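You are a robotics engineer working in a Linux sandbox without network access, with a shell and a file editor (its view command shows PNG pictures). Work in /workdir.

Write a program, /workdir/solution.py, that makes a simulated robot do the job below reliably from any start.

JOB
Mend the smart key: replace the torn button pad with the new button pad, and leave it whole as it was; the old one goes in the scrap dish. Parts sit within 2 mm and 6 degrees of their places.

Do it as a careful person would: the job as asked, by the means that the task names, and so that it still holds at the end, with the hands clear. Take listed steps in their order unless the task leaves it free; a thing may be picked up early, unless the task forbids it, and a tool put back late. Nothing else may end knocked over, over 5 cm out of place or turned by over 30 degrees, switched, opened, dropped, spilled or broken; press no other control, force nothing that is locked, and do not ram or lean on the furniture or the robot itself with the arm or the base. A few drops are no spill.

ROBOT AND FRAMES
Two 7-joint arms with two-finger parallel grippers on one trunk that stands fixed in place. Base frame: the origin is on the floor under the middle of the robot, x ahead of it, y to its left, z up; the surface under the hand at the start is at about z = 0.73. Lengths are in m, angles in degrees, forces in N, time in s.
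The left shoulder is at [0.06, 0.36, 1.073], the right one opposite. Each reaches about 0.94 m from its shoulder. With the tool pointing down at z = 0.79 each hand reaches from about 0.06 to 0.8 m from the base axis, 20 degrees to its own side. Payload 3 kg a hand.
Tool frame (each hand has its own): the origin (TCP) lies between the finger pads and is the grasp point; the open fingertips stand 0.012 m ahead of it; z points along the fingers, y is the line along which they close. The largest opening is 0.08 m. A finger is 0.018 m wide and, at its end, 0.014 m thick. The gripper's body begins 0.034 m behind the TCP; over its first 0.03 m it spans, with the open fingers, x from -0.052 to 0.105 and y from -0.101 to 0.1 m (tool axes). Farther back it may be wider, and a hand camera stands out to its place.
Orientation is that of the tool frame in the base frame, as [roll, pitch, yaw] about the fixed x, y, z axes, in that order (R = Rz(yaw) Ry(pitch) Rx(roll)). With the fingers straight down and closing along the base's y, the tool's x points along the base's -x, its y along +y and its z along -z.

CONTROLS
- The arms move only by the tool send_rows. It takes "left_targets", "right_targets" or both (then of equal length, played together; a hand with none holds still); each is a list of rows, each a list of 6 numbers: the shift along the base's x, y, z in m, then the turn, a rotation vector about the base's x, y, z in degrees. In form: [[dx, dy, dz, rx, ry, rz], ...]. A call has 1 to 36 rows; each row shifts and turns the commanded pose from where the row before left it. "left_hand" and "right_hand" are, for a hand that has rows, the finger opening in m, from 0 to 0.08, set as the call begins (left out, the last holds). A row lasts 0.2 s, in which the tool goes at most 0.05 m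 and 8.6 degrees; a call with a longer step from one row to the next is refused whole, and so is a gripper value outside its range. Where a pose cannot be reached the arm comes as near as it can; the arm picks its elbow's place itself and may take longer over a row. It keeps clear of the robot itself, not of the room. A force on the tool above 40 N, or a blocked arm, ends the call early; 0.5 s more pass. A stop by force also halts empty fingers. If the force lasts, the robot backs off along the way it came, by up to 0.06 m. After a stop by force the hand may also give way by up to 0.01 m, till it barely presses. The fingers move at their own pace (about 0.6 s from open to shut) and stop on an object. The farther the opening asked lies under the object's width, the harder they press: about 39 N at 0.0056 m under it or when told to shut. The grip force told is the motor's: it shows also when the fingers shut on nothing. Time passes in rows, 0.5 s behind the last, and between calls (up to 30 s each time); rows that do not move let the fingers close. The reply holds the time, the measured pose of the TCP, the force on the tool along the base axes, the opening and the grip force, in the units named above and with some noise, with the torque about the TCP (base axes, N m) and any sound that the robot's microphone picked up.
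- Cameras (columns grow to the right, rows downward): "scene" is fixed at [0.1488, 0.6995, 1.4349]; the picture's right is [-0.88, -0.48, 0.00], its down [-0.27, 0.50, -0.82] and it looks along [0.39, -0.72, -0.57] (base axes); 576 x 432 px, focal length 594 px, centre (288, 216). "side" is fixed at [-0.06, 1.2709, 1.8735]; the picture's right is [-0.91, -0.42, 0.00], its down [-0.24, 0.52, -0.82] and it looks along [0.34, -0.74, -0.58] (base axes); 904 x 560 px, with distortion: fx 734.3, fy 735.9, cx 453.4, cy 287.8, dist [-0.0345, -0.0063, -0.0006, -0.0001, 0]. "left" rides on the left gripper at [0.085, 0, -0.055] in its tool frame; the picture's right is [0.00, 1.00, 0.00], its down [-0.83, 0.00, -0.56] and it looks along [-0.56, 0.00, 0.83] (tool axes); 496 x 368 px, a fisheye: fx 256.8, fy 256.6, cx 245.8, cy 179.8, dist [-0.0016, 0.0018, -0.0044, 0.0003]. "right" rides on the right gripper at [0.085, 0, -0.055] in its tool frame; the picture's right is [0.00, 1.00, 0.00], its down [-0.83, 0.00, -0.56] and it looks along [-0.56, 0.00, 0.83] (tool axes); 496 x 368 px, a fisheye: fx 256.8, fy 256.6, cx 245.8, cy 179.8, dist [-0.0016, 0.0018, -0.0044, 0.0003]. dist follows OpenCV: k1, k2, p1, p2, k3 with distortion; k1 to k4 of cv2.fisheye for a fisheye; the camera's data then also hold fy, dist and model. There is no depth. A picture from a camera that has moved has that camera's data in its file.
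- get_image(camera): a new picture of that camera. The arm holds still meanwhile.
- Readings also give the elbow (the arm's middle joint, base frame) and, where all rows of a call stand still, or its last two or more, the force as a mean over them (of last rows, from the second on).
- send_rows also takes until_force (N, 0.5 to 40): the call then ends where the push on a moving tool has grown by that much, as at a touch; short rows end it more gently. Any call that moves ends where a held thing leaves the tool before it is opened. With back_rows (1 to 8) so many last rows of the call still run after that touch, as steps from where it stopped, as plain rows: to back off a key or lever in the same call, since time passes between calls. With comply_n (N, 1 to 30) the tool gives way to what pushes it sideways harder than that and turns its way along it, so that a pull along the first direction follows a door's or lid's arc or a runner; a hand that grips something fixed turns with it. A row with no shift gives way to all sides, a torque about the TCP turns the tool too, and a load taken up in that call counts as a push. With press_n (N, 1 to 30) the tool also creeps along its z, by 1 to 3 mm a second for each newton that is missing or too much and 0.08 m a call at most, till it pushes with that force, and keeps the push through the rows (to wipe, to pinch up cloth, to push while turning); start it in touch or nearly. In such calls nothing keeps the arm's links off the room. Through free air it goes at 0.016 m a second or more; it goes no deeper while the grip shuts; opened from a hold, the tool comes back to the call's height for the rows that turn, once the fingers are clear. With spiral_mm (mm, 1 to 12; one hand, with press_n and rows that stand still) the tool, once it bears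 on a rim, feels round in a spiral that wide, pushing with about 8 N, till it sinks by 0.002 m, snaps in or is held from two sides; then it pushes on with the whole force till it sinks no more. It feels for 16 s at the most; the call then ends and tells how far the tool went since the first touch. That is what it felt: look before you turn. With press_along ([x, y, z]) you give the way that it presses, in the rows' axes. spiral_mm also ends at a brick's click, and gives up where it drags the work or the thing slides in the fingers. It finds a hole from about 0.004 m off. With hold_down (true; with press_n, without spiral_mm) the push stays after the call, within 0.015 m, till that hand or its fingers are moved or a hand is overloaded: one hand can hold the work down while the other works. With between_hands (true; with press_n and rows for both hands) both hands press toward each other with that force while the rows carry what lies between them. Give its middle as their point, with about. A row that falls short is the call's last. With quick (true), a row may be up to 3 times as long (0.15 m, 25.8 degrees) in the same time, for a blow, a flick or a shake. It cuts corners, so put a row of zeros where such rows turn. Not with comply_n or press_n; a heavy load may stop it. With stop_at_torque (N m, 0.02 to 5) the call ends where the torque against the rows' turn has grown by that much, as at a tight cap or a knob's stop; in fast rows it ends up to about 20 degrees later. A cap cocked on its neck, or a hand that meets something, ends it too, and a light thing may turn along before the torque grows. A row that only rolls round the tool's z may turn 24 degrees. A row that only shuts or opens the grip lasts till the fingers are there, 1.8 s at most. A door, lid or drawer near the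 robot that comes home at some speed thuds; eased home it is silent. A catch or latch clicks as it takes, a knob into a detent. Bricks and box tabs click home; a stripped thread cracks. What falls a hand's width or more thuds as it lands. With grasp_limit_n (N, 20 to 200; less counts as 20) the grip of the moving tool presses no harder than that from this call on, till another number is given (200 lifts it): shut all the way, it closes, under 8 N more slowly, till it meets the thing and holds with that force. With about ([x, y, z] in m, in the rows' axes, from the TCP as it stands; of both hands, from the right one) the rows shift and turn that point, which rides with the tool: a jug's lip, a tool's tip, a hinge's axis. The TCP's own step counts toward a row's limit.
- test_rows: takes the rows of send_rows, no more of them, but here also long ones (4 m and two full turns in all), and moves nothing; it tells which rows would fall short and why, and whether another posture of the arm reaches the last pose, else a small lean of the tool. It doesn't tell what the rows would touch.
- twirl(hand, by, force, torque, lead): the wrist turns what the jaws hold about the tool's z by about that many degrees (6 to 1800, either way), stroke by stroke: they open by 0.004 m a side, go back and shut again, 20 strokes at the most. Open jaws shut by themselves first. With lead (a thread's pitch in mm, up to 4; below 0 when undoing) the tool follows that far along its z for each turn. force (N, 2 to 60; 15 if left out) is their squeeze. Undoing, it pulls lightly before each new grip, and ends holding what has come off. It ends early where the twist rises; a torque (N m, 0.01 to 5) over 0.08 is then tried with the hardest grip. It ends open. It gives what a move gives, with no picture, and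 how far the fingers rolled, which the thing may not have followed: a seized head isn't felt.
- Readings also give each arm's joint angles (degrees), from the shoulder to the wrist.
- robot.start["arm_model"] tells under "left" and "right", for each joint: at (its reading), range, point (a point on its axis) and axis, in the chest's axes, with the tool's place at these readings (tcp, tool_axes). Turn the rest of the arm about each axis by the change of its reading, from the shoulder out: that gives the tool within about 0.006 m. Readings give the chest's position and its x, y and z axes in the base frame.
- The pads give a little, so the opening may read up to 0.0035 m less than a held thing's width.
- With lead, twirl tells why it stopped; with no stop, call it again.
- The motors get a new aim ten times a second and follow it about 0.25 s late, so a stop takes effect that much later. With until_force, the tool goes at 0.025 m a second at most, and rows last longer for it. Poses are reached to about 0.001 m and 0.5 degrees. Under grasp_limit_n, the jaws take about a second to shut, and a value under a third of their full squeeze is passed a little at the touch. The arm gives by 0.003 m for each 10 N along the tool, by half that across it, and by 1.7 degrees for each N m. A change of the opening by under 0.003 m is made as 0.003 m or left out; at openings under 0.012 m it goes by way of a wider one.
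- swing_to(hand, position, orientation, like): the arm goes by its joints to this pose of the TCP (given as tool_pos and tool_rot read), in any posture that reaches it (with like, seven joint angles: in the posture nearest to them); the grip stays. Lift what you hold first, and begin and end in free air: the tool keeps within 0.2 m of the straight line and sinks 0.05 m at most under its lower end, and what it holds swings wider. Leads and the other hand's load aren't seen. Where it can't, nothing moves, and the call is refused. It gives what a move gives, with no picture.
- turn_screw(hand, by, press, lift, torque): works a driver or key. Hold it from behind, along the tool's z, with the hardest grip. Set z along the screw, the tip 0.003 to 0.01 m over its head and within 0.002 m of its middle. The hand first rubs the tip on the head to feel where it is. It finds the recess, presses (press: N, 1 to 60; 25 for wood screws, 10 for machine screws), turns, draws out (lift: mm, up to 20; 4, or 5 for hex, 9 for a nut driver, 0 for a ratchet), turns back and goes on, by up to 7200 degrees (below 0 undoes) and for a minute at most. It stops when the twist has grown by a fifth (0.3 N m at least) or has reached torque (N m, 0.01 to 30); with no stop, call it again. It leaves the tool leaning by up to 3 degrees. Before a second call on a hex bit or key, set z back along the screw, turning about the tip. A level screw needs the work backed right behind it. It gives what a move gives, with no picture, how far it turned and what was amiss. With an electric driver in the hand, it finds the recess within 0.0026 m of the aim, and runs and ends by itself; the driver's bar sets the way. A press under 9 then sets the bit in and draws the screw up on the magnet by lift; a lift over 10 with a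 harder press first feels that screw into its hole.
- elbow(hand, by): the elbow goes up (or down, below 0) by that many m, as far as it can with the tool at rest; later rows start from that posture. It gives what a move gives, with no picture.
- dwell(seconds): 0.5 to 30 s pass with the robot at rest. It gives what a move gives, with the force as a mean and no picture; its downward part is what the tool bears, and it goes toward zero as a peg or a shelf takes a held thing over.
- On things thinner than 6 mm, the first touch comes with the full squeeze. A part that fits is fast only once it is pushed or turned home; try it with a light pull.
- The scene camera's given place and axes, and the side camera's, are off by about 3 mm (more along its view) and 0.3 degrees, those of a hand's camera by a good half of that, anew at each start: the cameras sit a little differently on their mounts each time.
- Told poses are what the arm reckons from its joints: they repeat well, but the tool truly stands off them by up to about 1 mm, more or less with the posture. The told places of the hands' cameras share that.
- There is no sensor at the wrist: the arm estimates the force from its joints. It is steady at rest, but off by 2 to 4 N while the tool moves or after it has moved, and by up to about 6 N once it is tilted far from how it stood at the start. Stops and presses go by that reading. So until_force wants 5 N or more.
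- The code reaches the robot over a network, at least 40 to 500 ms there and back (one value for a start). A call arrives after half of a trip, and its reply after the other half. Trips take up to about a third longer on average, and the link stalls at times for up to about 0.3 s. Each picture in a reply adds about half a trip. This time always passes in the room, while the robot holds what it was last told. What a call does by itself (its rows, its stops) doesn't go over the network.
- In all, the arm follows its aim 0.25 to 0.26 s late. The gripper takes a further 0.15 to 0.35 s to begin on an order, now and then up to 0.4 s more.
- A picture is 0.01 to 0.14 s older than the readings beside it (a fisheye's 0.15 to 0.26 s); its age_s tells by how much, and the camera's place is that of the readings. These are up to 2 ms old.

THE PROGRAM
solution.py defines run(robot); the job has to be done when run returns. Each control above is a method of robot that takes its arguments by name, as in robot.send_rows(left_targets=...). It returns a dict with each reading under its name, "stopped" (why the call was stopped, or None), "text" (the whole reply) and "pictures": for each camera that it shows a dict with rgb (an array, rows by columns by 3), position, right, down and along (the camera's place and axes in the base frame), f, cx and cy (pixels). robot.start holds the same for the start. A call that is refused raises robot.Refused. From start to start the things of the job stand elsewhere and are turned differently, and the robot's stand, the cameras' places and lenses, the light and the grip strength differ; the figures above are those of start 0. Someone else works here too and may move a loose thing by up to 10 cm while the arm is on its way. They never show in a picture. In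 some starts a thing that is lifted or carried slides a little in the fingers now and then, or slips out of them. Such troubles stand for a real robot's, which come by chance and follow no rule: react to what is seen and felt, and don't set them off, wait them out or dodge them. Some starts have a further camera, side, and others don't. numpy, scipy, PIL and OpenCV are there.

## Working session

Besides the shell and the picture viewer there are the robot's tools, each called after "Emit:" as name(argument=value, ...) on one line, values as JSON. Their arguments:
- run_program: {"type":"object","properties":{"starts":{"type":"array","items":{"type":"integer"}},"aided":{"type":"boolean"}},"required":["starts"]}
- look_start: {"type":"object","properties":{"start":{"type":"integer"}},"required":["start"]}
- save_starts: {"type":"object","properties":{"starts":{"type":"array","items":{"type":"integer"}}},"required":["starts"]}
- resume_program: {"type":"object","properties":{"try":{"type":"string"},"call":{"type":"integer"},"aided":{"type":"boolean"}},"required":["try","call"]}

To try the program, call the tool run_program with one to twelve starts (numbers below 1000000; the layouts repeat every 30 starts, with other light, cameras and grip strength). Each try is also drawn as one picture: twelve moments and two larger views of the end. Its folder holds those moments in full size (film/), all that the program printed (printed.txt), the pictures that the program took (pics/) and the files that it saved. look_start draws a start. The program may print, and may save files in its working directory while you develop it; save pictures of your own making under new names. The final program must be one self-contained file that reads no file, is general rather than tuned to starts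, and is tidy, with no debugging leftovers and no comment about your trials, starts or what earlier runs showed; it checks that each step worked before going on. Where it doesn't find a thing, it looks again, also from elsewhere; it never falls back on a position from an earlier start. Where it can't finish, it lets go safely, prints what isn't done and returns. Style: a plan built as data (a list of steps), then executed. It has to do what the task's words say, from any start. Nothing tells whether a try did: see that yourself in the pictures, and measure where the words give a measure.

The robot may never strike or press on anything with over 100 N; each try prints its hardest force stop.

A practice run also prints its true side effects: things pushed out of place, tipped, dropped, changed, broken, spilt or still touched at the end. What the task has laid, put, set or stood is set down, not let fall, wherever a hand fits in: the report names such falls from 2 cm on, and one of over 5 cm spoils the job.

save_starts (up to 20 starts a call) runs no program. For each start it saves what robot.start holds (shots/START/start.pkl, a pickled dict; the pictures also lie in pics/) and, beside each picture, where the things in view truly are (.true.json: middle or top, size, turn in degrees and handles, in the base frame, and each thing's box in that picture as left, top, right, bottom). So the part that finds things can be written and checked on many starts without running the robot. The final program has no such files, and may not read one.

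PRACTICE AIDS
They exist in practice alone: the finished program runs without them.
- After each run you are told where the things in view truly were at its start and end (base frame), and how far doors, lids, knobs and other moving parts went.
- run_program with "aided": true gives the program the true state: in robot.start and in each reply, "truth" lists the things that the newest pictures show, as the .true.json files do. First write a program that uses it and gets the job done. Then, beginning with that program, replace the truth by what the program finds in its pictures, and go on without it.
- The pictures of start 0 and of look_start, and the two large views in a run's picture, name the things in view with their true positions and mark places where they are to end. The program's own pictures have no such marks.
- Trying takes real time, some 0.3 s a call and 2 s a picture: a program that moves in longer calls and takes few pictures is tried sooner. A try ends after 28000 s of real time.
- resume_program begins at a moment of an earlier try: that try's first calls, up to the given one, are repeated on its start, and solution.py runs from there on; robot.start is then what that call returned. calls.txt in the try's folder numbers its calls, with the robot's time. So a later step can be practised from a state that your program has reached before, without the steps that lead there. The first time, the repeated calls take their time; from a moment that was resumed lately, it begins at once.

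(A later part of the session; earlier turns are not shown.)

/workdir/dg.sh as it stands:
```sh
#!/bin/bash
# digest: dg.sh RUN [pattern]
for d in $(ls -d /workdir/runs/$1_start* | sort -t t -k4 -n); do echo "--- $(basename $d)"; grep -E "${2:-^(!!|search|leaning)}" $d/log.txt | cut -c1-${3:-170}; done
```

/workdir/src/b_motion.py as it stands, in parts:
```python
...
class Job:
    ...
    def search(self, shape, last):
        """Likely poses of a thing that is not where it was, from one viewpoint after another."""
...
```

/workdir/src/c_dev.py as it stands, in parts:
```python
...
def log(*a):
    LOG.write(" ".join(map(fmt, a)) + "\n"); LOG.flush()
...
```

Emit:
run_program(starts=[63,71,67,68,74,69], aided=true)

```text
start 63: the program ran to its end; ended at 313 s after 158 calls; force stops 1, the hardest at 40 N; side effects: none; picture: runs/050_start63/film.png
truly, at the start (base frame, m): new button pad middle [0.326, 0.05, 0.747], turned -119.0 degrees; smart key cover middle [0.465, 0.09, 0.763], turned -90.0 degrees; scrap top [0.592, 0.126, 0.734], turned 142.0 degrees; polishing cloth middle [0.507, 0.453, 0.755], its own corners [[0.464, 0.428, 0.748], [0.518, 0.355, 0.733], [0.56, 0.451, 0.733], [0.444, 0.566, 0.733]], 22% lying open; smart key shell middle [0.465, 0.097, 0.757], turned -90.0 degrees; open plastic bag middle [0.8, -0.095, 0.789]; scrap dish middle [0.592, 0.126, 0.74], turned 142.0 degrees; smart key leaflet middle [0.805, 0.279, 0.863], turned -91.0 degrees; small plastic bag middle [0.808, -0.202, 0.744]; small plastic bag middle [0.813, -0.285, 0.744]; pad rest middle [0.326, 0.05, 0.738], turned -119.0 degrees
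truly, at the end (base frame, m): new button pad middle [0.326, 0.05, 0.747], turned -119.0 degrees; smart key circuit board middle [0.464, 0.091, 0.761], turned -90.0 degrees; cell carrier middle [0.464, 0.09, 0.763], turned -90.0 degrees; large coin cell middle [0.464, 0.076, 0.765], turned -90.0 degrees; smart key cover middle [0.332, 0.241, 0.74], turned -90.0 degrees; scrap top [0.592, 0.126, 0.734], turned 142.0 degrees; smart key shell middle [0.464, 0.097, 0.757], turned -90.0 degrees; polishing cloth middle [0.507, 0.453, 0.755], its own corners [[0.464, 0.428, 0.748], [0.518, 0.355, 0.733], [0.56, 0.451, 0.733], [0.444, 0.566, 0.733]], 22% lying open; pad rest middle [0.326, 0.05, 0.738], turned -119.0 degrees; scrap dish middle [0.592, 0.126, 0.74], turned 142.0 degrees; care kit case middle [0.45, 0.745, 0.744], turned -90.0 degrees
pull the cover off: forced retry
pull the cover off: forced retry
pull the cover off: stopped in row 6 (left hand): the force on the tool passed its limit at 40 N (the readings are from after the stop); the commanded pose is now the measured one
The key is mended.

start 71: the program ran to its end; ended at 290 s after 168 calls; force stops 1, the hardest at 49 N; side effects: none; picture: runs/050_start71/film.png
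truly, at the start (base frame, m): new button pad middle [0.465, -0.032, 0.747], turned -115.0 degrees; smart key cover middle [0.565, -0.01, 0.763], turned -90.0 degrees; scrap top [0.71, -0.002, 0.734], turned -71.0 degrees; polishing cloth middle [0.607, 0.353, 0.755], its own corners [[0.564, 0.328, 0.748], [0.618, 0.255, 0.733], [0.66, 0.351, 0.733], [0.544, 0.466, 0.733]], 22% lying open; pad rest middle [0.465, -0.032, 0.738], turned -115.0 degrees; smart key shell middle [0.565, -0.003, 0.757], turned -90.0 degrees; smart key leaflet middle [0.909, 0.171, 0.863], turned -92.0 degrees; scrap dish middle [0.71, -0.002, 0.74], turned -71.0 degrees
truly, at the end (base frame, m): new button pad middle [0.465, -0.032, 0.747], turned -115.0 degrees; smart key cover middle [0.42, 0.142, 0.74], turned -90.0 degrees; scrap top [0.71, -0.002, 0.734], turned -71.0 degrees; pad rest middle [0.465, -0.032, 0.738], turned -115.0 degrees; polishing cloth middle [0.607, 0.353, 0.755], its own corners [[0.564, 0.328, 0.748], [0.618, 0.255, 0.733], [0.66, 0.351, 0.733], [0.544, 0.466, 0.733]], 22% lying open; smart key shell middle [0.565, -0.004, 0.757], turned -91.0 degrees; care kit case middle [0.55, 0.645, 0.744], turned -90.0 degrees; scrap dish middle [0.71, -0.002, 0.74], turned -71.0 degrees
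pull the cover off: forced retry
pull the cover off: forced retry
pull the cover off: stopped in row 6 (left hand): the force on the tool passed its limit at 49 N (the readings are from after the stop); the commanded pose is now the measured one
The key is mended.

start 67: the program ran to its end; ended at 316 s after 167 calls; force stops 0; side effects: none; picture: runs/050_start67/film.png
truly, at the start (base frame, m): new button pad middle [0.516, 0.013, 0.747], turned -80.0 degrees; smart key cover middle [0.615, 0.04, 0.763], turned -90.0 degrees; scrap top [0.74, 0.022, 0.734], turned -76.0 degrees; smart key shell middle [0.615, 0.047, 0.757], turned -90.0 degrees; pad rest middle [0.516, 0.013, 0.738], turned -80.0 degrees; polishing cloth middle [0.657, 0.403, 0.755], its own corners [[0.614, 0.378, 0.748], [0.668, 0.305, 0.733], [0.71, 0.402, 0.733], [0.594, 0.516, 0.733]], 22% lying open
truly, at the end (base frame, m): new button pad middle [0.516, 0.013, 0.747], turned -80.0 degrees; smart key circuit board middle [0.614, 0.04, 0.761], turned -89.0 degrees; cell carrier middle [0.614, 0.04, 0.763], turned -89.0 degrees; large coin cell middle [0.614, 0.026, 0.765], turned -89.0 degrees; smart key cover middle [0.469, 0.195, 0.74], turned -89.0 degrees; scrap top [0.74, 0.022, 0.734], turned -76.0 degrees; pad rest middle [0.516, 0.013, 0.738], turned -80.0 degrees; polishing cloth middle [0.657, 0.403, 0.755], its own corners [[0.614, 0.378, 0.748], [0.668, 0.305, 0.733], [0.71, 0.402, 0.733], [0.594, 0.516, 0.733]], 22% lying open; smart key shell middle [0.614, 0.046, 0.757], turned -89.0 degrees; scrap dish middle [0.74, 0.022, 0.74], turned -76.0 degrees; care kit case middle [0.6, 0.695, 0.744], turned -90.0 degrees
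pull the cover off: forced retry
pull the cover off: forced retry
pull the cover off: the cover does not come off
The key is mended.

start 68: the program ran to its end; ended at 259 s after 135 calls; force stops 0; side effects: none; picture: runs/050_start68/film.png
truly, at the start (base frame, m): new button pad middle [0.381, 0.076, 0.747], turned -52.0 degrees; smart key cover middle [0.515, 0.09, 0.763], turned -90.0 degrees; scrap top [0.609, 0.094, 0.734], turned -72.0 degrees; polishing cloth middle [0.557, 0.453, 0.755], its own corners [[0.513, 0.428, 0.748], [0.568, 0.355, 0.733], [0.61, 0.452, 0.733], [0.494, 0.566, 0.733]], 22% lying open; smart key shell middle [0.515, 0.097, 0.757], turned -90.0 degrees; smart key leaflet middle [0.851, 0.211, 0.863], turned -91.0 degrees; scrap dish middle [0.609, 0.094, 0.74], turned -72.0 degrees; pad rest middle [0.381, 0.076, 0.738], turned -52.0 degrees; open plastic bag middle [0.85, -0.095, 0.789]
truly, at the end (base frame, m): new button pad middle [0.381, 0.076, 0.747], turned -52.0 degrees; smart key cover middle [0.37, 0.243, 0.74], turned -90.0 degrees; scrap top [0.609, 0.094, 0.734], turned -72.0 degrees; pad rest middle [0.381, 0.076, 0.738], turned -52.0 degrees; polishing cloth middle [0.557, 0.453, 0.755], its own corners [[0.513, 0.428, 0.748], [0.568, 0.355, 0.733], [0.61, 0.452, 0.733], [0.494, 0.566, 0.733]], 22% lying open; smart key shell middle [0.515, 0.096, 0.757], turned -89.0 degrees; scrap dish middle [0.609, 0.094, 0.74], turned -72.0 degrees; care kit case middle [0.5, 0.745, 0.744], turned -90.0 degrees
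pull the cover off: forced retry
pull the cover off: forced retry
The key is mended.

start 74: the program ran to its end; ended at 215 s after 127 calls; force stops 0; side effects: none; picture: runs/050_start74/film.png
truly, at the start (base frame, m): new button pad middle [0.362, -0.079, 0.747], turned -89.0 degrees; smart key cover middle [0.465, -0.06, 0.763], turned -90.0 degrees; scrap top [0.575, -0.086, 0.734], turned -87.0 degrees; open plastic bag middle [0.8, -0.245, 0.789]; smart key leaflet middle [0.808, 0.07, 0.863], turned -92.0 degrees; polishing cloth middle [0.507, 0.303, 0.755], its own corners [[0.464, 0.278, 0.748], [0.518, 0.205, 0.733], [0.56, 0.302, 0.733], [0.444, 0.416, 0.733]], 22% lying open; small plastic bag middle [0.808, -0.352, 0.744]; small plastic bag middle [0.813, -0.435, 0.744]; scrap dish middle [0.575, -0.086, 0.74], turned -87.0 degrees; yellow screwdriver middle [0.795, -0.557, 0.75], turned 92.0 degrees; smart key shell middle [0.465, -0.053, 0.757], turned -90.0 degrees; blue screwdriver middle [0.836, -0.555, 0.749], turned 98.0 degrees; work board middle [0.938, -0.422, 0.736], turned 89.0 degrees; pad rest middle [0.362, -0.079, 0.738], turned -89.0 degrees
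truly, at the end (base frame, m): new button pad middle [0.362, -0.079, 0.747], turned -89.0 degrees; smart key cover middle [0.34, 0.094, 0.74], turned -90.0 degrees; scrap top [0.575, -0.086, 0.734], turned -87.0 degrees; polishing cloth middle [0.507, 0.303, 0.755], its own corners [[0.464, 0.278, 0.748], [0.518, 0.205, 0.733], [0.56, 0.302, 0.733], [0.444, 0.416, 0.733]], 22% lying open; pad rest middle [0.362, -0.079, 0.738], turned -89.0 degrees; smart key shell middle [0.465, -0.054, 0.757], turned -91.0 degrees; care kit case middle [0.45, 0.595, 0.744], turned -90.0 degrees; scrap dish middle [0.575, -0.086, 0.74], turned -87.0 degrees
pull the cover off: forced retry
pull the cover off: forced retry
The key is mended.

start 69: the program ran to its end; ended at 244 s after 127 calls; force stops 0; side effects: none; picture: runs/050_start69/film.png
truly, at the start (base frame, m): new button pad middle [0.396, -0.091, 0.747], turned -107.0 degrees; smart key cover middle [0.515, -0.11, 0.763], turned -90.0 degrees; scrap top [0.614, -0.13, 0.734], turned -95.0 degrees; smart key shell middle [0.515, -0.103, 0.757], turned -90.0 degrees; pad rest middle [0.396, -0.091, 0.738], turned -107.0 degrees; polishing cloth middle [0.557, 0.253, 0.755], its own corners [[0.514, 0.228, 0.748], [0.568, 0.155, 0.733], [0.61, 0.252, 0.733], [0.494, 0.366, 0.733]], 22% lying open; scrap dish middle [0.614, -0.13, 0.74], turned -95.0 degrees; smart key leaflet middle [0.846, 0.028, 0.863], turned -95.0 degrees; open plastic bag middle [0.85, -0.295, 0.789]
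truly, at the end (base frame, m): new button pad middle [0.396, -0.091, 0.747], turned -107.0 degrees; smart key cover middle [0.37, 0.043, 0.74], turned -91.0 degrees; scrap top [0.614, -0.13, 0.734], turned -95.0 degrees; pad rest middle [0.396, -0.091, 0.738], turned -107.0 degrees; polishing cloth middle [0.557, 0.253, 0.755], its own corners [[0.514, 0.228, 0.748], [0.568, 0.155, 0.733], [0.61, 0.252, 0.733], [0.494, 0.366, 0.733]], 22% lying open; smart key shell middle [0.515, -0.104, 0.757], turned -91.0 degrees; care kit case middle [0.5, 0.545, 0.744], turned -90.0 degrees; scrap dish middle [0.614, -0.13, 0.74], turned -95.0 degrees
pull the cover off: forced retry
pull the cover off: forced retry
The key is mended.
```

```bash
cd /workdir && ./dg.sh 050 '^(!!|pull|joints|close cover|set down|bite)' 125; sed -n '/== pull the cover/,/== lay the cover/p' runs/050_start71/log.txt | grep -B4 -A8 "passed its limit" | cut -c1-130 | head -14;  sed -n '/== pull the cover/,/== lay the cover/p' runs/050_start63/log.txt | grep -B4 -A8 "passed its limit" | cut -c1-130 | head -14
```

```text
--- 050_start63
joints [17.60 25.30 5.60 138.80 87.50 29.90 -151.10] [12.60 43.80 32.40 123.40 -0.50 1.50 -55.40]
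!! forced retry
joints [19.70 25.10 3.40 138.90 88.20 30.80 -151.00] [12.20 43.90 32.90 123.30 0.30 1.90 -56.70]
!! forced retry
joints [21.60 25.10 1.80 138.90 88.70 30.80 -151.00] [12.70 43.70 32.60 123.30 1.20 1.90 -56.80]
!! stopped in row 6 (left hand): the force on the tool passed its limit at 40 N (the readings are from after the stop); the c
joints [22.10 25.20 1.00 138.90 88.80 31.50 -151.90] [12.70 43.80 32.60 123.60 0.70 0.90 -55.90]
pull 16.33 [1.8, 1.1, -1.4] [-0.8, 13.9, 7.3] False
set down cover [332.1, 246.2, 749.9, 90.7, 0.0, 12.2] [331.6, 247.2, 755.7, 90.3, 0.1, 12.2]
close cover [331.6, 240.8, 747.2, 90.4, 0.3, -0.4]@0.83
--- 050_start67
joints [21.30 39.60 -0.10 111.90 69.00 34.70 -129.40] [3.90 52.30 32.10 102.90 0.00 18.60 -67.60]
!! forced retry
joints [22.30 39.60 -1.10 111.90 69.60 35.20 -129.10] [3.70 52.40 32.20 102.90 0.00 18.60 -68.00]
!! forced retry
joints [21.50 39.40 -0.10 112.20 69.80 34.50 -128.90] [3.20 52.60 32.70 102.80 -0.30 18.90 -68.80]
pull 8.31 [8.0, 3.8, -18.3] [-6.2, 15.8, 13.3] True
!! the cover does not come off
joints [22.60 39.50 -1.30 112.10 70.50 34.90 -129.00] [3.00 52.70 32.90 102.70 -0.60 19.10 -68.70]
pull 17.01 [0.1, -1.0, -0.6] [-3.3, 14.7, 8.1] False
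set down cover [468.8, 199.5, 750.5, 91.2, 0.2, 12.1] [467.9, 199.4, 756.1, 91.2, -0.0, 12.2]
close cover [468.7, 195.4, 747.7, 90.7, 0.2, -0.2]@0.83
--- 050_start68
joints [22.70 29.00 -2.20 131.30 81.10 33.70 -144.30] [10.30 47.30 32.50 115.50 -1.30 7.40 -58.20]
!! forced retry
joints [22.50 29.20 -2.00 131.20 81.00 33.80 -144.50] [11.00 47.00 31.80 115.50 -1.00 7.20 -57.70]
!! forced retry
joints [19.50 28.80 1.40 131.90 82.80 31.60 -145.00] [9.60 47.60 33.10 115.00 -1.40 8.50 -59.50]
pull 16.53 [-2.7, -2.2, -0.2] [-3.0, 16.0, 9.0] False
set down cover [369.9, 246.7, 750.2, 89.8, -0.0, 12.0] [369.7, 246.8, 755.8, 89.7, -0.1, 12.1]
close cover [370.2, 242.8, 747.4, 89.6, 0.1, -0.3]@0.80
--- 050_start69
joints [33.80 39.00 7.90 114.20 81.40 22.20 -127.00] [-19.10 38.90 42.20 136.20 13.40 6.30 -88.50]
!! forced retry
joints [34.70 38.90 6.90 114.10 80.40 22.50 -126.50] [-18.20 38.10 41.70 136.50 14.60 5.70 -88.90]
!! forced retry
joints [34.30 39.00 7.20 114.00 79.90 22.70 -125.90] [-19.00 38.60 42.20 136.60 13.70 5.40 -88.30]
pull 15.89 [0.5, 0.3, -2.6] [-6.2, 18.2, 9.2] False
set down cover [370.7, 46.5, 750.3, 89.8, 0.2, 11.8] [370.0, 46.4, 755.8, 89.7, 0.0, 11.9]
close cover [370.6, 42.6, 747.7, 88.9, 0.1, -0.3]@0.82
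--- 050_start71
joints [31.80 37.10 -3.40 116.60 78.80 32.70 -131.70] [-4.30 46.10 36.10 118.90 1.30 11.20 -71.30]
!! forced retry
joints [31.60 37.10 -2.90 116.70 78.90 32.20 -131.90] [-4.50 46.20 36.20 118.90 1.50 11.00 -71.30]
!! forced retry
joints [32.90 37.00 -4.30 116.80 79.90 32.80 -131.90] [-4.40 46.10 36.10 119.00 1.30 11.10 -71.70]
!! stopped in row 6 (left hand): the force on the tool passed its limit at 49 N (the readings are from after the stop); the c
joints [32.50 37.00 -3.90 116.80 79.50 32.60 -132.10] [-4.00 45.80 35.70 119.10 1.60 11.00 -70.90]
pull 16.86 [1.6, -0.6, -0.4] [-2.0, 15.0, 9.1] False
set down cover [419.1, 146.9, 750.4, 90.2, -0.2, 11.9] [418.9, 146.5, 755.9, 90.6, -0.0, 11.8]
close cover [419.2, 142.5, 747.3, 90.2, 0.1, -0.1]@0.84
--- 050_start74
joints [40.90 31.90 -0.40 126.10 95.80 26.40 -139.80] [-11.40 37.70 43.60 140.30 20.30 -0.70 -87.20]
!! forced retry
joints [44.30 32.00 -3.80 126.10 95.70 27.30 -138.90] [-11.80 38.00 43.80 140.40 19.50 -1.30 -87.20]
!! forced retry
joints [44.20 32.10 -3.70 126.00 96.00 27.40 -139.50] [-11.20 37.80 43.60 140.40 20.80 -1.50 -87.20]
pull 16.80 [0.3, 1.0, -0.8] [-5.9, 17.4, 9.7] False
set down cover [339.7, 98.1, 749.6, 90.5, 0.2, 11.8] [338.5, 97.9, 755.4, 90.1, 0.1, 11.8]
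close cover [339.4, 94.6, 747.5, 90.0, -0.2, 0.6]@0.79
      #100 l n8 [563.6, 48.2, 765.3] F [-0.80 2.80 -0.30] g 25.0/20  
joints [32.90 37.00 -4.30 116.80 79.90 32.80 -131.90] [-4.40 46.10 36.10 119.00 1.30 11.10 -71.70]
      #101 l n4 [565.1, 47.4, 765.2] F [-4.60 15.70 6.80] g 25.0/20  
      #102 r n8 [564.6, -1.5, 775.3] F [-0.70 1.50 -0.40] g 41.8/20  pop
      #103 r n6 [564.7, -2.3, 783.6] F [0.50 1.70 2.20] g 41.8/20 stopped in row 6 (left hand): the force on the tool passed its l
      #104 r n5 [563.7, -2.9, 782.5] F [0.20 1.20 -0.50] g 46.7/0  
      #105 r n3 [564.1, -3.4, 795.2] F [1.30 -0.30 -0.70] g 46.7/0  
      #106 l n4 [564.2, 48.3, 765.3] F [-1.60 1.70 1.50] g 25.0/20  
      #107 l n5 [564.2, 48.3, 765.3] F [-2.10 1.50 -0.60] g 36.0/0  
      #108 l n6 [563.4, 74.2, 818.9] F [0.00 2.40 -2.30] g 36.0/0  
      #109 l n4 [562.8, 117.4, 910.9] F [0.00 1.60 -0.70] g 36.0/0  
      #110 l n5 [563.4, 117.6, 1019.8] F [0.90 2.90 -0.10] g 36.0/0  
      #111 l n14 [399.5, 520.3, 1020.2] F [0.30 0.40 0.60] g 80.0/0  
!! stopped in row 6 (left hand): the force on the tool passed its limit at 49 N (the readings are from after the stop); the comman
      #96 l n8 [464.2, 148.5, 764.2] F [-1.00 0.70 0.80] g 24.8/24  
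joints [21.60 25.10 1.80 138.90 88.70 30.80 -151.00] [12.70 43.70 32.60 123.30 1.20 1.90 -56.80]
      #97 l n4 [465.4, 147.4, 763.9] F [-3.60 15.10 8.20] g 25.1/24  
      #98 r n8 [464.5, 99.5, 774.8] F [2.40 0.70 0.70] g 41.6/24  pop
      #99 r n6 [464.3, 98.7, 781.6] F [1.70 2.10 4.80] g 41.6/24 stopped in row 6 (left hand): the force on the tool passed its li
      #100 r n5 [464.4, 97.9, 779.4] F [1.80 -0.90 0.00] g 46.7/0  
      #101 r n3 [464.5, 97.9, 794.6] F [2.70 0.50 0.30] g 46.7/0  
      #102 l n4 [464.7, 148.1, 764.3] F [-0.90 -0.10 1.40] g 25.1/24  
      #103 l n5 [464.7, 148.1, 764.3] F [-0.90 -0.20 1.50] g 36.1/0  
      #104 l n6 [463.9, 174.3, 818.3] F [-0.80 -2.30 2.30] g 36.1/0  
      #105 l n4 [464.1, 217.7, 911.1] F [0.00 -1.60 1.80] g 36.1/0  
      #106 l n5 [463.9, 217.8, 1019.6] F [-0.20 0.60 2.40] g 36.1/0  
      #107 l n10 [400.3, 519.5, 1019.9] F [1.50 -1.40 1.90] g 79.8/0  
!! stopped in row 6 (left hand): the force on the tool passed its limit at 40 N (the readings are from after the stop); the comman
```

```bash
cd /workdir && python3 - <<'E'
import glob,re
for f in sorted(glob.glob('runs/04[1249]_start*/log.txt')+glob.glob('runs/050_start*/log.txt')):
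    L=open(f).read().split('\n')
    for i,l in enumerate(L):
        if re.match(r'      #\d+ r n6 ',l) and re.match(r'      #\d+ r n8 .* g 4[01]',L[i-1]) and re.match(r'      #\d+ l n4',L[i-2]):
            snd=lambda s:' '.join(re.findall(r'pop|snap',s))
            g=re.search(r'g (\S+)',L[i-1]).group(1)
            Fb=re.search(r'F (\[.*?\])',L[i-2]).group(1); Fg=re.search(r'F (\[.*?\])',L[i-1]).group(1)
            print(f.split('/')[1],g,'brace',Fb,snd(L[i-2]),'| grip',Fg,snd(L[i-1]),'| pull',snd(l),'STOP' if 'stopped' in l else '', L[i+1][:11] if L[i+1].startswith('pull') else '')
E
```

```text
041_start40 41.5/26 brace [-4.30 17.40 11.10]  | grip [1.20 -0.30 2.60] pop | pull   pull 16.76 
041_start49 41.5/31 brace [-3.70 17.20 6.90]  | grip [2.10 3.10 0.80]  | pull pop  pull 17.16 
041_start51 41.4/42 brace [-3.90 17.60 10.00]  | grip [1.00 1.80 3.30] pop | pull   pull 16.23 
041_start52 41.4/38 brace [-7.00 17.00 10.00]  | grip [0.50 -1.90 1.50]  | pull pop  pull 15.84 
041_start53 41.4/40 brace [-6.00 18.90 8.60]  | grip [3.10 -2.00 3.10]  | pull pop  pull 17.15 
041_start56 41.5/37 brace [-4.20 18.50 11.50]  | grip [1.20 -1.30 3.00] pop | pull   pull 17.01 
042_start39 41.6/33 brace [-4.20 18.30 11.20]  | grip [0.80 -1.00 1.80] pop | pull   pull 17.01 
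042_start46 41.4/35 brace [-3.20 16.60 9.20]  | grip [2.70 -1.80 0.40]  | pull pop  pull 17.39 
042_start49 41.5/31 brace [-4.90 15.70 7.80]  | grip [0.80 1.70 2.30] pop | pull   pull 17.28 
042_start50 41.6/21 brace [-3.70 15.50 9.20]  | grip [3.50 0.50 1.50]  | pull pop  pull 16.69 
042_start51 41.4/42 brace [-2.00 16.00 7.90]  | grip [-0.30 0.90 -0.80] pop | pull   pull 16.71 
042_start52 41.4/38 brace [-8.20 18.40 12.80]  | grip [3.40 -0.90 0.40]  | pull pop  pull 16.92 
042_start58 41.5/37 brace [-5.80 16.80 9.40]  | grip [-0.10 1.30 -0.70] pop | pull   pull 16.69 
042_start59 41.5/23 brace [-1.70 18.50 6.80]  | grip [-0.10 -0.60 -0.40] pop | pull   pull 16.87 
044_start61 41.5/31 brace [-3.80 14.40 10.30]  | grip [1.20 0.80 -1.30] pop | pull   pull 16.74 
044_start62 41.4/36 brace [-3.70 16.90 8.40]  | grip [-0.30 -0.70 2.90] pop | pull snap  pull 7.64 [
044_start62 41.4/36 brace [-4.60 12.80 9.60]  | grip [2.30 2.10 0.70]  | pull pop  pull 16.64 
044_start63 41.6/24 brace [-1.40 15.40 10.20]  | grip [1.90 0.30 4.20]  | pull pop STOP 
044_start64 41.4/38 brace [-2.90 16.60 10.60]  | grip [2.10 2.90 1.50]  | pull pop  pull 16.41 
044_start65 41.4/39 brace [-1.40 17.00 9.30]  | grip [1.90 1.70 0.50]  | pull pop  pull 16.60 
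044_start66 41.6/32 brace [-9.50 17.20 11.10]  | grip [5.30 2.00 3.20]  | pull pop  pull 17.66 
044_start67 41.6/23 brace [-4.40 12.90 8.70]  | grip [-1.10 0.40 1.50] pop | pull snap  pull 7.92 [
044_start67 41.6/23 brace [-2.10 13.10 8.90]  | grip [3.90 3.00 0.60]  | pull pop  pull 16.82 
044_start68 41.4/42 brace [-4.00 16.90 8.00]  | grip [1.30 1.00 0.00]  | pull pop  pull 16.47 
044_start69 41.6/21 brace [-7.10 18.80 11.10]  | grip [1.90 -0.20 2.00] pop | pull   pull 16.68 
044_start70 41.4/34 brace [-4.60 16.20 9.30]  | grip [2.40 0.90 2.40]  | pull pop  pull 16.58 
044_start71 41.8/20 brace [-5.80 16.40 8.50]  | grip [-0.10 0.60 -0.60] pop | pull snap  pull 14.14 
044_start71 41.8/20 brace [-3.80 19.20 6.40]  | grip [4.20 2.50 0.50]  | pull pop  pull 16.24 
044_start72 41.6/28 brace [-7.60 16.40 6.80]  | grip [2.10 -0.60 4.20] pop | pull   pull 17.34 
049_start62 41.4/36 brace [-4.80 11.80 10.00]  | grip [1.20 1.30 2.30] pop | pull   pull 17.25 
049_start63 41.6/24 brace [-2.50 15.00 9.60]  | grip [0.50 0.50 0.60] pop | pull snap  pull 14.37 
049_start63 41.6/24 brace [0.20 16.80 8.00]  | grip [6.00 2.50 0.90]  | pull pop  pull 16.67 
049_start67 41.6/22 brace [-5.00 15.00 8.90]  | grip [2.00 0.40 4.00] pop | pull snap  pull 7.67 [
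049_start67 41.6/24 brace [-4.20 12.60 8.90]  | grip [3.60 2.80 1.20]  | pull pop  pull 16.67 
049_start71 41.8/20 brace [-6.80 16.90 8.80]  | grip [4.20 3.40 0.30]  | pull pop  pull 16.88 
049_start73 41.4/32 brace [-2.40 14.10 7.60]  | grip [0.80 2.60 1.10]  | pull pop  pull 16.63 
049_start74 41.4/32 brace [-4.00 15.10 10.40]  | grip [1.40 0.40 -1.20]  | pull pop  pull 16.24 
050_start63 41.6/24 brace [-3.60 15.10 8.20]  | grip [2.40 0.70 0.70] pop | pull snap STOP 
050_start63 41.6/24 brace [-0.50 13.20 8.50]  | grip [1.90 2.20 -1.10]  | pull pop  pull 16.33 
050_start67 41.6/23 brace [-2.80 12.80 9.10]  | grip [2.80 1.40 2.20] pop | pull snap  pull 8.31 [
050_start67 41.6/23 brace [-1.40 13.30 7.70]  | grip [0.60 1.10 0.20]  | pull pop  pull 17.01 
050_start68 41.4/42 brace [-5.70 13.90 6.80]  | grip [-1.10 3.60 -3.10]  | pull pop  pull 16.53 
050_start69 41.6/21 brace [-9.20 18.90 10.30]  | grip [3.00 -1.00 2.40]  | pull pop  pull 15.89 
050_start71 41.8/20 brace [-4.60 15.70 6.80]  | grip [-0.70 1.50 -0.40] pop | pull snap STOP 
050_start71 41.8/20 brace [-3.70 17.90 6.90]  | grip [1.90 1.30 -1.20]  | pull pop  pull 16.86 
050_start74 41.4/33 brace [-6.40 17.50 12.50]  | grip [3.60 2.10 -0.50]  | pull pop  pull 16.80 
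```

```bash
cd /workdir && grep -n -B3 "^pull 8.31" runs/050_start67/log.txt | cut -c1-120; cat > solution.py <<'E'
import numpy as np
def run(robot):
    def show(tag, r):
        print(tag, r["time"], r["right_tool_pos"], r["right_ft_force"], r.get("left_ft_force"), r.get("heard"), r["stopped"])
    for k in range(3):
        show("still", robot.send_rows(right_targets=[[0]*6]*3))
    show("pull", robot.send_rows(right_targets=[[0,0,.003,0,0,0]]*4+[[0]*6]*2))
E
```

```text
130-      #100 l n4 [615.4, 98.3, 764.8] F [-2.80 12.80 9.10] g 24.8/24  
131-      #101 r n8 [614.8, 49.3, 775.9] F [2.80 1.40 2.20] g 41.6/23  pop
132-      #102 r n6 [614.4, 49.0, 778.9] F [9.10 4.30 -18.40] g 41.6/23  snap
133:pull 8.31 [8.0, 3.8, -18.3] [-6.2, 15.8, 13.3] True
```

Emit:
resume_program(try="050_start71", call=102)

```text
start 71: the program ran to its end; ended at 183 s after 4 calls; force stops 1, the hardest at 41 N; side effects: sk shell is still touched; sk cover is still touched; picture: runs/051_start71/film.png
truly, at the start (base frame, m): new button pad middle [0.465, -0.032, 0.747], turned -115.0 degrees; smart key cover middle [0.565, -0.01, 0.763], turned -90.0 degrees; scrap top [0.71, -0.002, 0.734], turned -71.0 degrees; polishing cloth middle [0.607, 0.353, 0.755], its own corners [[0.564, 0.328, 0.748], [0.618, 0.255, 0.733], [0.66, 0.351, 0.733], [0.544, 0.466, 0.733]], 22% lying open; pad rest middle [0.465, -0.032, 0.738], turned -115.0 degrees; smart key shell middle [0.565, -0.003, 0.757], turned -90.0 degrees; smart key leaflet middle [0.909, 0.171, 0.863], turned -92.0 degrees; scrap dish middle [0.71, -0.002, 0.74], turned -71.0 degrees
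truly, at the end (base frame, m): new button pad middle [0.465, -0.032, 0.747], turned -115.0 degrees; smart key cover middle [0.565, -0.012, 0.771], turned -90.0 degrees; scrap top [0.71, -0.002, 0.734], turned -71.0 degrees; smart key shell middle [0.565, -0.007, 0.764], turned -90.0 degrees; pad rest middle [0.465, -0.032, 0.738], turned -115.0 degrees; scrap dish middle [0.71, -0.002, 0.74], turned -71.0 degrees; polishing cloth middle [0.607, 0.353, 0.755], its own corners [[0.564, 0.328, 0.748], [0.618, 0.255, 0.733], [0.66, 0.351, 0.733], [0.544, 0.466, 0.733]], 22% lying open; smart key leaflet middle [0.909, 0.171, 0.863], turned -92.0 degrees; open plastic bag middle [0.9, -0.195, 0.789]
still 178.0 [0.5646, -0.0014, 0.7755] [-0.7, 1.4, -0.4] [-4.5, 16.6, 7.0] None None
still 179.3 [0.5646, -0.0014, 0.7755] [-0.6, 1.5, -0.5] [-4.6, 16.5, 6.8] None None
still 180.5 [0.5646, -0.0014, 0.7755] [-0.7, 1.6, -0.4] [-4.6, 16.5, 6.9] None None
pull 182.6 [0.5645, -0.0023, 0.7821] [1.5, 2.8, 0.8] [-1.6, 4.0, -0.7] snap stopped in row 6 (left hand): the force on the tool passed its limit at 41 N (the readings are from after the stop); the commanded pose is now the measured one
```

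Emit:
resume_program(try="044_start62", call=38)

```text
start 62: the program ran to its end; ended at 76 s after 4 calls; force stops 0; side effects: sk shell is still touched; sk cover is still touched; picture: runs/052_start62/film.png
truly, at the start (base frame, m): new button pad middle [0.496, -0.033, 0.747], turned -103.0 degrees; smart key cover middle [0.615, -0.01, 0.763], turned -90.0 degrees; scrap top [0.72, -0.034, 0.734], turned -105.0 degrees; smart key shell middle [0.615, -0.003, 0.757], turned -90.0 degrees; pad rest middle [0.496, -0.033, 0.738], turned -103.0 degrees; polishing cloth middle [0.657, 0.353, 0.755], its own corners [[0.614, 0.328, 0.748], [0.668, 0.255, 0.733], [0.71, 0.352, 0.733], [0.594, 0.466, 0.733]], 22% lying open; scrap dish middle [0.72, -0.034, 0.74], turned -105.0 degrees; smart key leaflet middle [0.952, 0.133, 0.863], turned -89.0 degrees; open plastic bag middle [0.95, -0.195, 0.789]
truly, at the end (base frame, m): new button pad middle [0.496, -0.033, 0.747], turned -103.0 degrees; smart key cover middle [0.615, -0.011, 0.766], turned -90.0 degrees; scrap top [0.72, -0.034, 0.734], turned -105.0 degrees; smart key shell middle [0.616, -0.004, 0.76], turned -91.0 degrees; scrap dish middle [0.72, -0.034, 0.74], turned -105.0 degrees; pad rest middle [0.496, -0.033, 0.738], turned -103.0 degrees; polishing cloth middle [0.657, 0.353, 0.755], its own corners [[0.614, 0.328, 0.748], [0.668, 0.255, 0.733], [0.71, 0.352, 0.733], [0.594, 0.466, 0.733]], 22% lying open; smart key leaflet middle [0.952, 0.133, 0.863], turned -89.0 degrees; open plastic bag middle [0.95, -0.195, 0.789]
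still 70.9 [0.6161, -0.0006, 0.7757] [1.6, 0.5, 2.8] [-3.9, 16.5, 8.6] snap None
still 72.3 [0.616, -0.0006, 0.7757] [1.5, 0.6, 2.9] [-3.9, 16.4, 8.6] None None
still 73.7 [0.616, -0.0006, 0.7757] [1.7, 0.5, 2.9] [-3.8, 16.5, 8.5] None None
pull 75.8 [0.6158, -0.0009, 0.7784] [8.3, 3.8, -17.4] [-7.1, 16.1, 14.8] None None
```

```bash
cd /workdir && cat > solution.py <<'E'
import numpy as np
def run(robot):
    def show(tag, r):
        print(tag, r["time"], r["right_tool_pos"], r["right_ft_force"], r["right_finger_gap"], r.get("left_ft_force"), r.get("heard"), (r["stopped"] or "")[:80])
    S=[[0]*6]
    show("near", robot.send_rows(right_targets=S*3, right_hand=0.044))
    show("soft", robot.send_rows(right_targets=S*6, right_hand=0.0, grasp_limit_n=20))
    show("firm", robot.send_rows(right_targets=S*3, right_hand=0.0, grasp_limit_n=200))
    show("pull", robot.send_rows(right_targets=[[0,0,.003,0,0,0]]*4+S*2))
E
```

```text
(no output)
```

Emit:
resume_program(try="050_start71", call=101)

```text
start 71: the program ran to its end; ended at 181 s after 4 calls; force stops 0; side effects: sk shell is still touched; sk cover is still touched; picture: runs/053_start71/film.png
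truly, at the start (base frame, m): new button pad middle [0.465, -0.032, 0.747], turned -115.0 degrees; smart key cover middle [0.565, -0.01, 0.763], turned -90.0 degrees; scrap top [0.71, -0.002, 0.734], turned -71.0 degrees; polishing cloth middle [0.607, 0.353, 0.755], its own corners [[0.564, 0.328, 0.748], [0.618, 0.255, 0.733], [0.66, 0.351, 0.733], [0.544, 0.466, 0.733]], 22% lying open; pad rest middle [0.465, -0.032, 0.738], turned -115.0 degrees; smart key shell middle [0.565, -0.003, 0.757], turned -90.0 degrees; smart key leaflet middle [0.909, 0.171, 0.863], turned -92.0 degrees; scrap dish middle [0.71, -0.002, 0.74], turned -71.0 degrees
truly, at the end (base frame, m): new button pad middle [0.465, -0.032, 0.747], turned -115.0 degrees; cell carrier middle [0.565, -0.011, 0.763], turned -90.0 degrees; large coin cell middle [0.565, -0.025, 0.765], turned -90.0 degrees; smart key cover middle [0.565, -0.011, 0.775], turned -90.0 degrees; scrap top [0.71, -0.002, 0.734], turned -71.0 degrees; smart key shell middle [0.565, -0.004, 0.757], turned -90.0 degrees; pad rest middle [0.465, -0.032, 0.738], turned -115.0 degrees; scrap dish middle [0.71, -0.002, 0.74], turned -71.0 degrees; polishing cloth middle [0.607, 0.353, 0.755], its own corners [[0.564, 0.328, 0.748], [0.618, 0.255, 0.733], [0.66, 0.351, 0.733], [0.544, 0.466, 0.733]], 22% lying open; smart key leaflet middle [0.909, 0.171, 0.863], turned -92.0 degrees; open plastic bag middle [0.9, -0.195, 0.789]
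near 175.8 [0.5644, -0.0013, 0.7752] [0.8, 3.1, 0.3] 0.044 [-4.6, 15.8, 6.6] None 
soft 178.0 [0.5649, -0.0017, 0.7763] [0.8, 1.3, 2.4] 0.0418 [-4.1, 16.5, 7.0] pop 
firm 179.3 [0.565, -0.0017, 0.7763] [0.8, 1.5, 2.3] 0.0418 [-4.1, 16.3, 6.9] None 
pull 181.2 [0.5646, -0.0017, 0.7871] [0.4, 0.9, 0.1] 0.0418 [-4.3, 16.4, 7.0] None
```

Emit:
resume_program(try="044_start62", call=37)

```text
start 62: the program ran to its end; ended at 74 s after 4 calls; force stops 0; side effects: sk shell is still touched; sk cover is still touched; picture: runs/054_start62/film.png
truly, at the start (base frame, m): new button pad middle [0.496, -0.033, 0.747], turned -103.0 degrees; smart key cover middle [0.615, -0.01, 0.763], turned -90.0 degrees; scrap top [0.72, -0.034, 0.734], turned -105.0 degrees; smart key shell middle [0.615, -0.003, 0.757], turned -90.0 degrees; pad rest middle [0.496, -0.033, 0.738], turned -103.0 degrees; polishing cloth middle [0.657, 0.353, 0.755], its own corners [[0.614, 0.328, 0.748], [0.668, 0.255, 0.733], [0.71, 0.352, 0.733], [0.594, 0.466, 0.733]], 22% lying open; scrap dish middle [0.72, -0.034, 0.74], turned -105.0 degrees; smart key leaflet middle [0.952, 0.133, 0.863], turned -89.0 degrees; open plastic bag middle [0.95, -0.195, 0.789]
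truly, at the end (base frame, m): new button pad middle [0.496, -0.033, 0.747], turned -103.0 degrees; smart key cover middle [0.615, -0.011, 0.766], turned -90.0 degrees; scrap top [0.72, -0.034, 0.734], turned -105.0 degrees; smart key shell middle [0.616, -0.004, 0.759], turned -90.0 degrees; scrap dish middle [0.72, -0.034, 0.74], turned -105.0 degrees; pad rest middle [0.496, -0.033, 0.738], turned -103.0 degrees; polishing cloth middle [0.657, 0.353, 0.755], its own corners [[0.614, 0.328, 0.748], [0.668, 0.255, 0.733], [0.71, 0.352, 0.733], [0.594, 0.466, 0.733]], 22% lying open; smart key leaflet middle [0.952, 0.133, 0.863], turned -89.0 degrees; open plastic bag middle [0.95, -0.195, 0.789]
near 68.3 [0.6152, -0.0006, 0.7756] [-0.1, 1.0, 0.2] 0.0439 [-3.6, 16.8, 8.5] None 
soft 70.9 [0.6154, -0.0007, 0.7759] [-0.2, 1.0, 2.9] 0.0418 [-3.1, 16.0, 8.3] pop 
firm 72.3 [0.6154, -0.0007, 0.7759] [0.4, 0.3, 2.8] 0.0414 [-3.1, 16.0, 8.2] None 
pull 74.3 [0.6151, -0.001, 0.7784] [4.3, 1.5, -16.3] 0.0414 [-5.3, 15.6, 13.1] snap
```

Emit:
resume_program(try="044_start67", call=33)

```text
start 67: the program ran to its end; ended at 68 s after 4 calls; force stops 0; side effects: sk shell was pushed out of place; sk shell is still touched; sk cover is still touched; picture: runs/055_start67/film.png
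truly, at the start (base frame, m): new button pad middle [0.516, 0.013, 0.747], turned -80.0 degrees; smart key cover middle [0.615, 0.04, 0.763], turned -90.0 degrees; scrap top [0.74, 0.022, 0.734], turned -76.0 degrees; smart key shell middle [0.615, 0.047, 0.757], turned -90.0 degrees; pad rest middle [0.516, 0.013, 0.738], turned -80.0 degrees; polishing cloth middle [0.657, 0.403, 0.755], its own corners [[0.614, 0.378, 0.748], [0.668, 0.305, 0.733], [0.71, 0.402, 0.733], [0.594, 0.516, 0.733]], 22% lying open
truly, at the end (base frame, m): new button pad middle [0.516, 0.013, 0.747], turned -80.0 degrees; smart key cover middle [0.616, 0.038, 0.775], turned -90.0 degrees; scrap top [0.74, 0.022, 0.734], turned -76.0 degrees; smart key shell middle [0.616, 0.043, 0.768], turned -90.0 degrees; pad rest middle [0.516, 0.013, 0.738], turned -80.0 degrees; scrap dish middle [0.74, 0.022, 0.74], turned -76.0 degrees; polishing cloth middle [0.657, 0.403, 0.755], its own corners [[0.614, 0.378, 0.748], [0.668, 0.305, 0.733], [0.71, 0.402, 0.733], [0.594, 0.516, 0.733]], 22% lying open; smart key leaflet middle [0.958, 0.148, 0.863], turned -92.0 degrees; open plastic bag middle [0.95, -0.145, 0.789]
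near 61.6 [0.6149, 0.0492, 0.7754] [-0.3, 0.7, 1.3] 0.0439 [-4.5, 12.8, 8.6] None 
soft 64.0 [0.6148, 0.0491, 0.7759] [0.1, 1.4, 1.0] 0.0416 [-4.3, 12.4, 8.7] pop 
firm 65.4 [0.6148, 0.0491, 0.7759] [0.0, 1.5, 1.0] 0.0416 [-4.3, 12.4, 8.7] None 
pull 67.5 [0.6159, 0.0487, 0.786] [1.5, 0.2, -5.3] 0.0419 [-2.9, 7.6, 10.5] snap
```

Emit:
resume_program(try="050_start63", call=97)

```text
start 63: the program ran to its end; ended at 199 s after 4 calls; force stops 0; side effects: sk shell is still touched; sk cover is still touched; picture: runs/056_start63/film.png
truly, at the start (base frame, m): new button pad middle [0.326, 0.05, 0.747], turned -119.0 degrees; smart key cover middle [0.465, 0.09, 0.763], turned -90.0 degrees; scrap top [0.592, 0.126, 0.734], turned 142.0 degrees; polishing cloth middle [0.507, 0.453, 0.755], its own corners [[0.464, 0.428, 0.748], [0.518, 0.355, 0.733], [0.56, 0.451, 0.733], [0.444, 0.566, 0.733]], 22% lying open; smart key shell middle [0.465, 0.097, 0.757], turned -90.0 degrees; open plastic bag middle [0.8, -0.095, 0.789]; scrap dish middle [0.592, 0.126, 0.74], turned 142.0 degrees; smart key leaflet middle [0.805, 0.279, 0.863], turned -91.0 degrees; small plastic bag middle [0.808, -0.202, 0.744]; small plastic bag middle [0.813, -0.285, 0.744]; pad rest middle [0.326, 0.05, 0.738], turned -119.0 degrees
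truly, at the end (base frame, m): new button pad middle [0.326, 0.05, 0.747], turned -119.0 degrees; smart key cover middle [0.464, 0.088, 0.774], turned -90.0 degrees; scrap top [0.592, 0.126, 0.734], turned 142.0 degrees; smart key shell middle [0.465, 0.093, 0.766], turned -90.0 degrees; scrap dish middle [0.592, 0.126, 0.74], turned 142.0 degrees; pad rest middle [0.326, 0.05, 0.738], turned -119.0 degrees; polishing cloth middle [0.507, 0.453, 0.755], its own corners [[0.464, 0.428, 0.748], [0.518, 0.355, 0.733], [0.56, 0.451, 0.733], [0.444, 0.566, 0.733]], 22% lying open; smart key leaflet middle [0.805, 0.279, 0.863], turned -91.0 degrees; open plastic bag middle [0.8, -0.095, 0.789]
near 192.6 [0.4646, 0.0992, 0.7748] [3.1, 1.6, 0.9] 0.0442 [-2.9, 14.2, 8.8] None 
soft 194.9 [0.4643, 0.0994, 0.7748] [3.1, 0.6, 0.7] 0.0416 [-1.9, 13.8, 7.2] pop 
firm 196.3 [0.4643, 0.0996, 0.7749] [3.2, 0.4, 0.8] 0.0416 [-1.9, 13.9, 7.1] None 
pull 198.4 [0.4642, 0.0984, 0.7844] [2.1, -1.9, -6.1] 0.0416 [-3.9, 8.0, 14.6] snap
```

```bash
cd /workdir && cat > solution.py <<'E'
import numpy as np
def run(robot):
    def show(tag, r):
        print(tag, r["right_tool_pos"], r["right_ft_force"], r["right_torque"], r["right_finger_gap"], r.get("left_ft_force"), r.get("heard"), (r["stopped"] or "")[:80])
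    S=[[0]*6]
    show("start", robot.start)
    show("open", robot.send_rows(right_targets=S*4, right_hand=0.050))
    show("up", robot.send_rows(right_targets=[[0,0,.001,0,0,0]]+S))
    show("firm", robot.send_rows(right_targets=S*8, right_hand=0.0, grasp_limit_n=200))
    show("pull", robot.send_rows(right_targets=[[0,0,.003,0,0,0]]*4+S*2))
E
```

```text
(no output)
```

Emit:
resume_program(try="050_start71", call=102)

```text
start 71: the program ran to its end; ended at 184 s after 4 calls; force stops 0; side effects: sk shell is still touched; sk cover is still touched; picture: runs/057_start71/film.png
truly, at the start (base frame, m): new button pad middle [0.465, -0.032, 0.747], turned -115.0 degrees; smart key cover middle [0.565, -0.01, 0.763], turned -90.0 degrees; scrap top [0.71, -0.002, 0.734], turned -71.0 degrees; polishing cloth middle [0.607, 0.353, 0.755], its own corners [[0.564, 0.328, 0.748], [0.618, 0.255, 0.733], [0.66, 0.351, 0.733], [0.544, 0.466, 0.733]], 22% lying open; pad rest middle [0.465, -0.032, 0.738], turned -115.0 degrees; smart key shell middle [0.565, -0.003, 0.757], turned -90.0 degrees; smart key leaflet middle [0.909, 0.171, 0.863], turned -92.0 degrees; scrap dish middle [0.71, -0.002, 0.74], turned -71.0 degrees
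truly, at the end (base frame, m): new button pad middle [0.465, -0.032, 0.747], turned -115.0 degrees; cell carrier middle [0.565, -0.011, 0.763], turned -90.0 degrees; smart key cover middle [0.565, -0.011, 0.775], turned -90.0 degrees; scrap top [0.71, -0.002, 0.734], turned -71.0 degrees; smart key shell middle [0.565, -0.004, 0.758], turned -90.0 degrees; pad rest middle [0.465, -0.032, 0.738], turned -115.0 degrees; scrap dish middle [0.71, -0.002, 0.74], turned -71.0 degrees; polishing cloth middle [0.607, 0.353, 0.755], its own corners [[0.564, 0.328, 0.748], [0.618, 0.255, 0.733], [0.66, 0.351, 0.733], [0.544, 0.466, 0.733]], 22% lying open; smart key leaflet middle [0.909, 0.171, 0.863], turned -92.0 degrees; open plastic bag middle [0.9, -0.195, 0.789]
start [0.5646, -0.0014, 0.7755] [-0.7, 1.5, -0.4] [0.0, 0.11, -0.2] 0.0418 [-4.5, 16.6, 6.8] pop 
open [0.5644, -0.0012, 0.7756] [-0.7, 1.4, -0.5] [0.01, 0.12, -0.21] 0.0497 [-4.6, 16.4, 6.8] snap 
up [0.5644, -0.0012, 0.7756] [-0.7, 1.4, -0.4] [0.01, 0.11, -0.2] 0.0497 [-4.6, 16.6, 6.8] None 
firm [0.5645, -0.001, 0.7757] [0.0, 1.0, -0.4] [-0.01, 0.11, -0.16] 0.0418 [-4.7, 16.7, 7.0] None 
pull [0.5641, -0.0013, 0.7879] [1.6, 0.6, -1.8] [0.18, 0.31, -0.03] 0.0418 [-3.8, 15.2, 6.9] pop
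```

Emit:
resume_program(try="044_start62", call=38)

```text
start 62: the program ran to its end; ended at 78 s after 4 calls; force stops 0; side effects: sk shell is still touched; sk cover is still touched; picture: runs/058_start62/film.png
truly, at the start (base frame, m): new button pad middle [0.496, -0.033, 0.747], turned -103.0 degrees; smart key cover middle [0.615, -0.01, 0.763], turned -90.0 degrees; scrap top [0.72, -0.034, 0.734], turned -105.0 degrees; smart key shell middle [0.615, -0.003, 0.757], turned -90.0 degrees; pad rest middle [0.496, -0.033, 0.738], turned -103.0 degrees; polishing cloth middle [0.657, 0.353, 0.755], its own corners [[0.614, 0.328, 0.748], [0.668, 0.255, 0.733], [0.71, 0.352, 0.733], [0.594, 0.466, 0.733]], 22% lying open; scrap dish middle [0.72, -0.034, 0.74], turned -105.0 degrees; smart key leaflet middle [0.952, 0.133, 0.863], turned -89.0 degrees; open plastic bag middle [0.95, -0.195, 0.789]
truly, at the end (base frame, m): new button pad middle [0.496, -0.033, 0.747], turned -103.0 degrees; cell carrier middle [0.615, -0.011, 0.763], turned -90.0 degrees; large coin cell middle [0.615, -0.025, 0.765], turned -90.0 degrees; smart key cover middle [0.615, -0.011, 0.775], turned -90.0 degrees; scrap top [0.72, -0.034, 0.734], turned -105.0 degrees; smart key shell middle [0.616, -0.004, 0.757], turned -90.0 degrees; scrap dish middle [0.72, -0.034, 0.74], turned -105.0 degrees; pad rest middle [0.496, -0.033, 0.738], turned -103.0 degrees; polishing cloth middle [0.657, 0.353, 0.755], its own corners [[0.614, 0.328, 0.748], [0.668, 0.255, 0.733], [0.71, 0.352, 0.733], [0.594, 0.466, 0.733]], 22% lying open; smart key leaflet middle [0.952, 0.133, 0.863], turned -89.0 degrees; open plastic bag middle [0.95, -0.195, 0.789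]
start [0.6156, -0.0007, 0.7756] [-0.3, -0.7, 2.9] [0.0, 0.2, -0.16] 0.0414 [-3.5, 16.2, 8.1] pop 
open [0.6159, -0.0004, 0.7747] [0.0, 0.9, 1.3] [-0.16, 0.24, -0.04] 0.0504 [-3.8, 16.4, 8.6] snap 
up [0.6157, -0.0003, 0.7759] [-0.4, -0.1, 0.5] [-0.04, 0.17, -0.18] 0.0504 [-3.7, 16.3, 8.6] None 
firm [0.616, -0.0003, 0.7761] [3.3, 2.0, 0.5] [-0.17, 0.11, -0.18] 0.0414 [-3.9, 16.6, 8.7] None 
pull [0.6158, -0.0007, 0.7883] [-0.1, 0.4, -0.3] [-0.2, 0.26, -0.25] 0.0414 [-4.0, 15.8, 8.4] pop
```

Emit:
resume_program(try="044_start67", call=34)

```text
start 67: the program ran to its end; ended at 71 s after 4 calls; force stops 0; side effects: sk shell is still touched; sk cover is still touched; picture: runs/059_start67/film.png
truly, at the start (base frame, m): new button pad middle [0.516, 0.013, 0.747], turned -80.0 degrees; smart key cover middle [0.615, 0.04, 0.763], turned -90.0 degrees; scrap top [0.74, 0.022, 0.734], turned -76.0 degrees; smart key shell middle [0.615, 0.047, 0.757], turned -90.0 degrees; pad rest middle [0.516, 0.013, 0.738], turned -80.0 degrees; polishing cloth middle [0.657, 0.403, 0.755], its own corners [[0.614, 0.378, 0.748], [0.668, 0.305, 0.733], [0.71, 0.402, 0.733], [0.594, 0.516, 0.733]], 22% lying open
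truly, at the end (base frame, m): new button pad middle [0.516, 0.013, 0.747], turned -80.0 degrees; cell carrier middle [0.616, 0.039, 0.763], turned -90.0 degrees; large coin cell middle [0.615, 0.025, 0.765], turned -90.0 degrees; smart key cover middle [0.615, 0.039, 0.775], turned -90.0 degrees; scrap top [0.74, 0.022, 0.734], turned -76.0 degrees; smart key shell middle [0.615, 0.046, 0.757], turned -91.0 degrees; pad rest middle [0.516, 0.013, 0.738], turned -80.0 degrees; scrap dish middle [0.74, 0.022, 0.74], turned -76.0 degrees; polishing cloth middle [0.657, 0.403, 0.755], its own corners [[0.614, 0.378, 0.748], [0.668, 0.305, 0.733], [0.71, 0.402, 0.733], [0.594, 0.516, 0.733]], 22% lying open; smart key leaflet middle [0.958, 0.148, 0.863], turned -92.0 degrees; open plastic bag middle [0.95, -0.145, 0.789]
start [0.6151, 0.0488, 0.7757] [-1.1, 0.4, 1.5] [-0.14, -0.23, -0.09] 0.0416 [-3.9, 12.4, 8.2] pop 
open [0.615, 0.0491, 0.7757] [-0.3, 0.3, 2.1] [-0.19, -0.17, -0.08] 0.0497 [-3.9, 12.3, 8.1] snap 
up [0.6149, 0.0493, 0.7768] [0.0, 0.7, 2.0] [-0.17, -0.11, -0.01] 0.0497 [-3.9, 12.3, 7.9] None 
firm [0.6155, 0.05, 0.7767] [1.0, 3.3, 3.3] [-0.24, 0.06, -0.12] 0.0416 [-3.8, 11.7, 8.0] None 
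pull [0.6154, 0.0494, 0.7886] [0.0, 1.6, 0.5] [-0.26, -0.17, 0.02] 0.0416 [-3.9, 12.1, 8.0] pop
```

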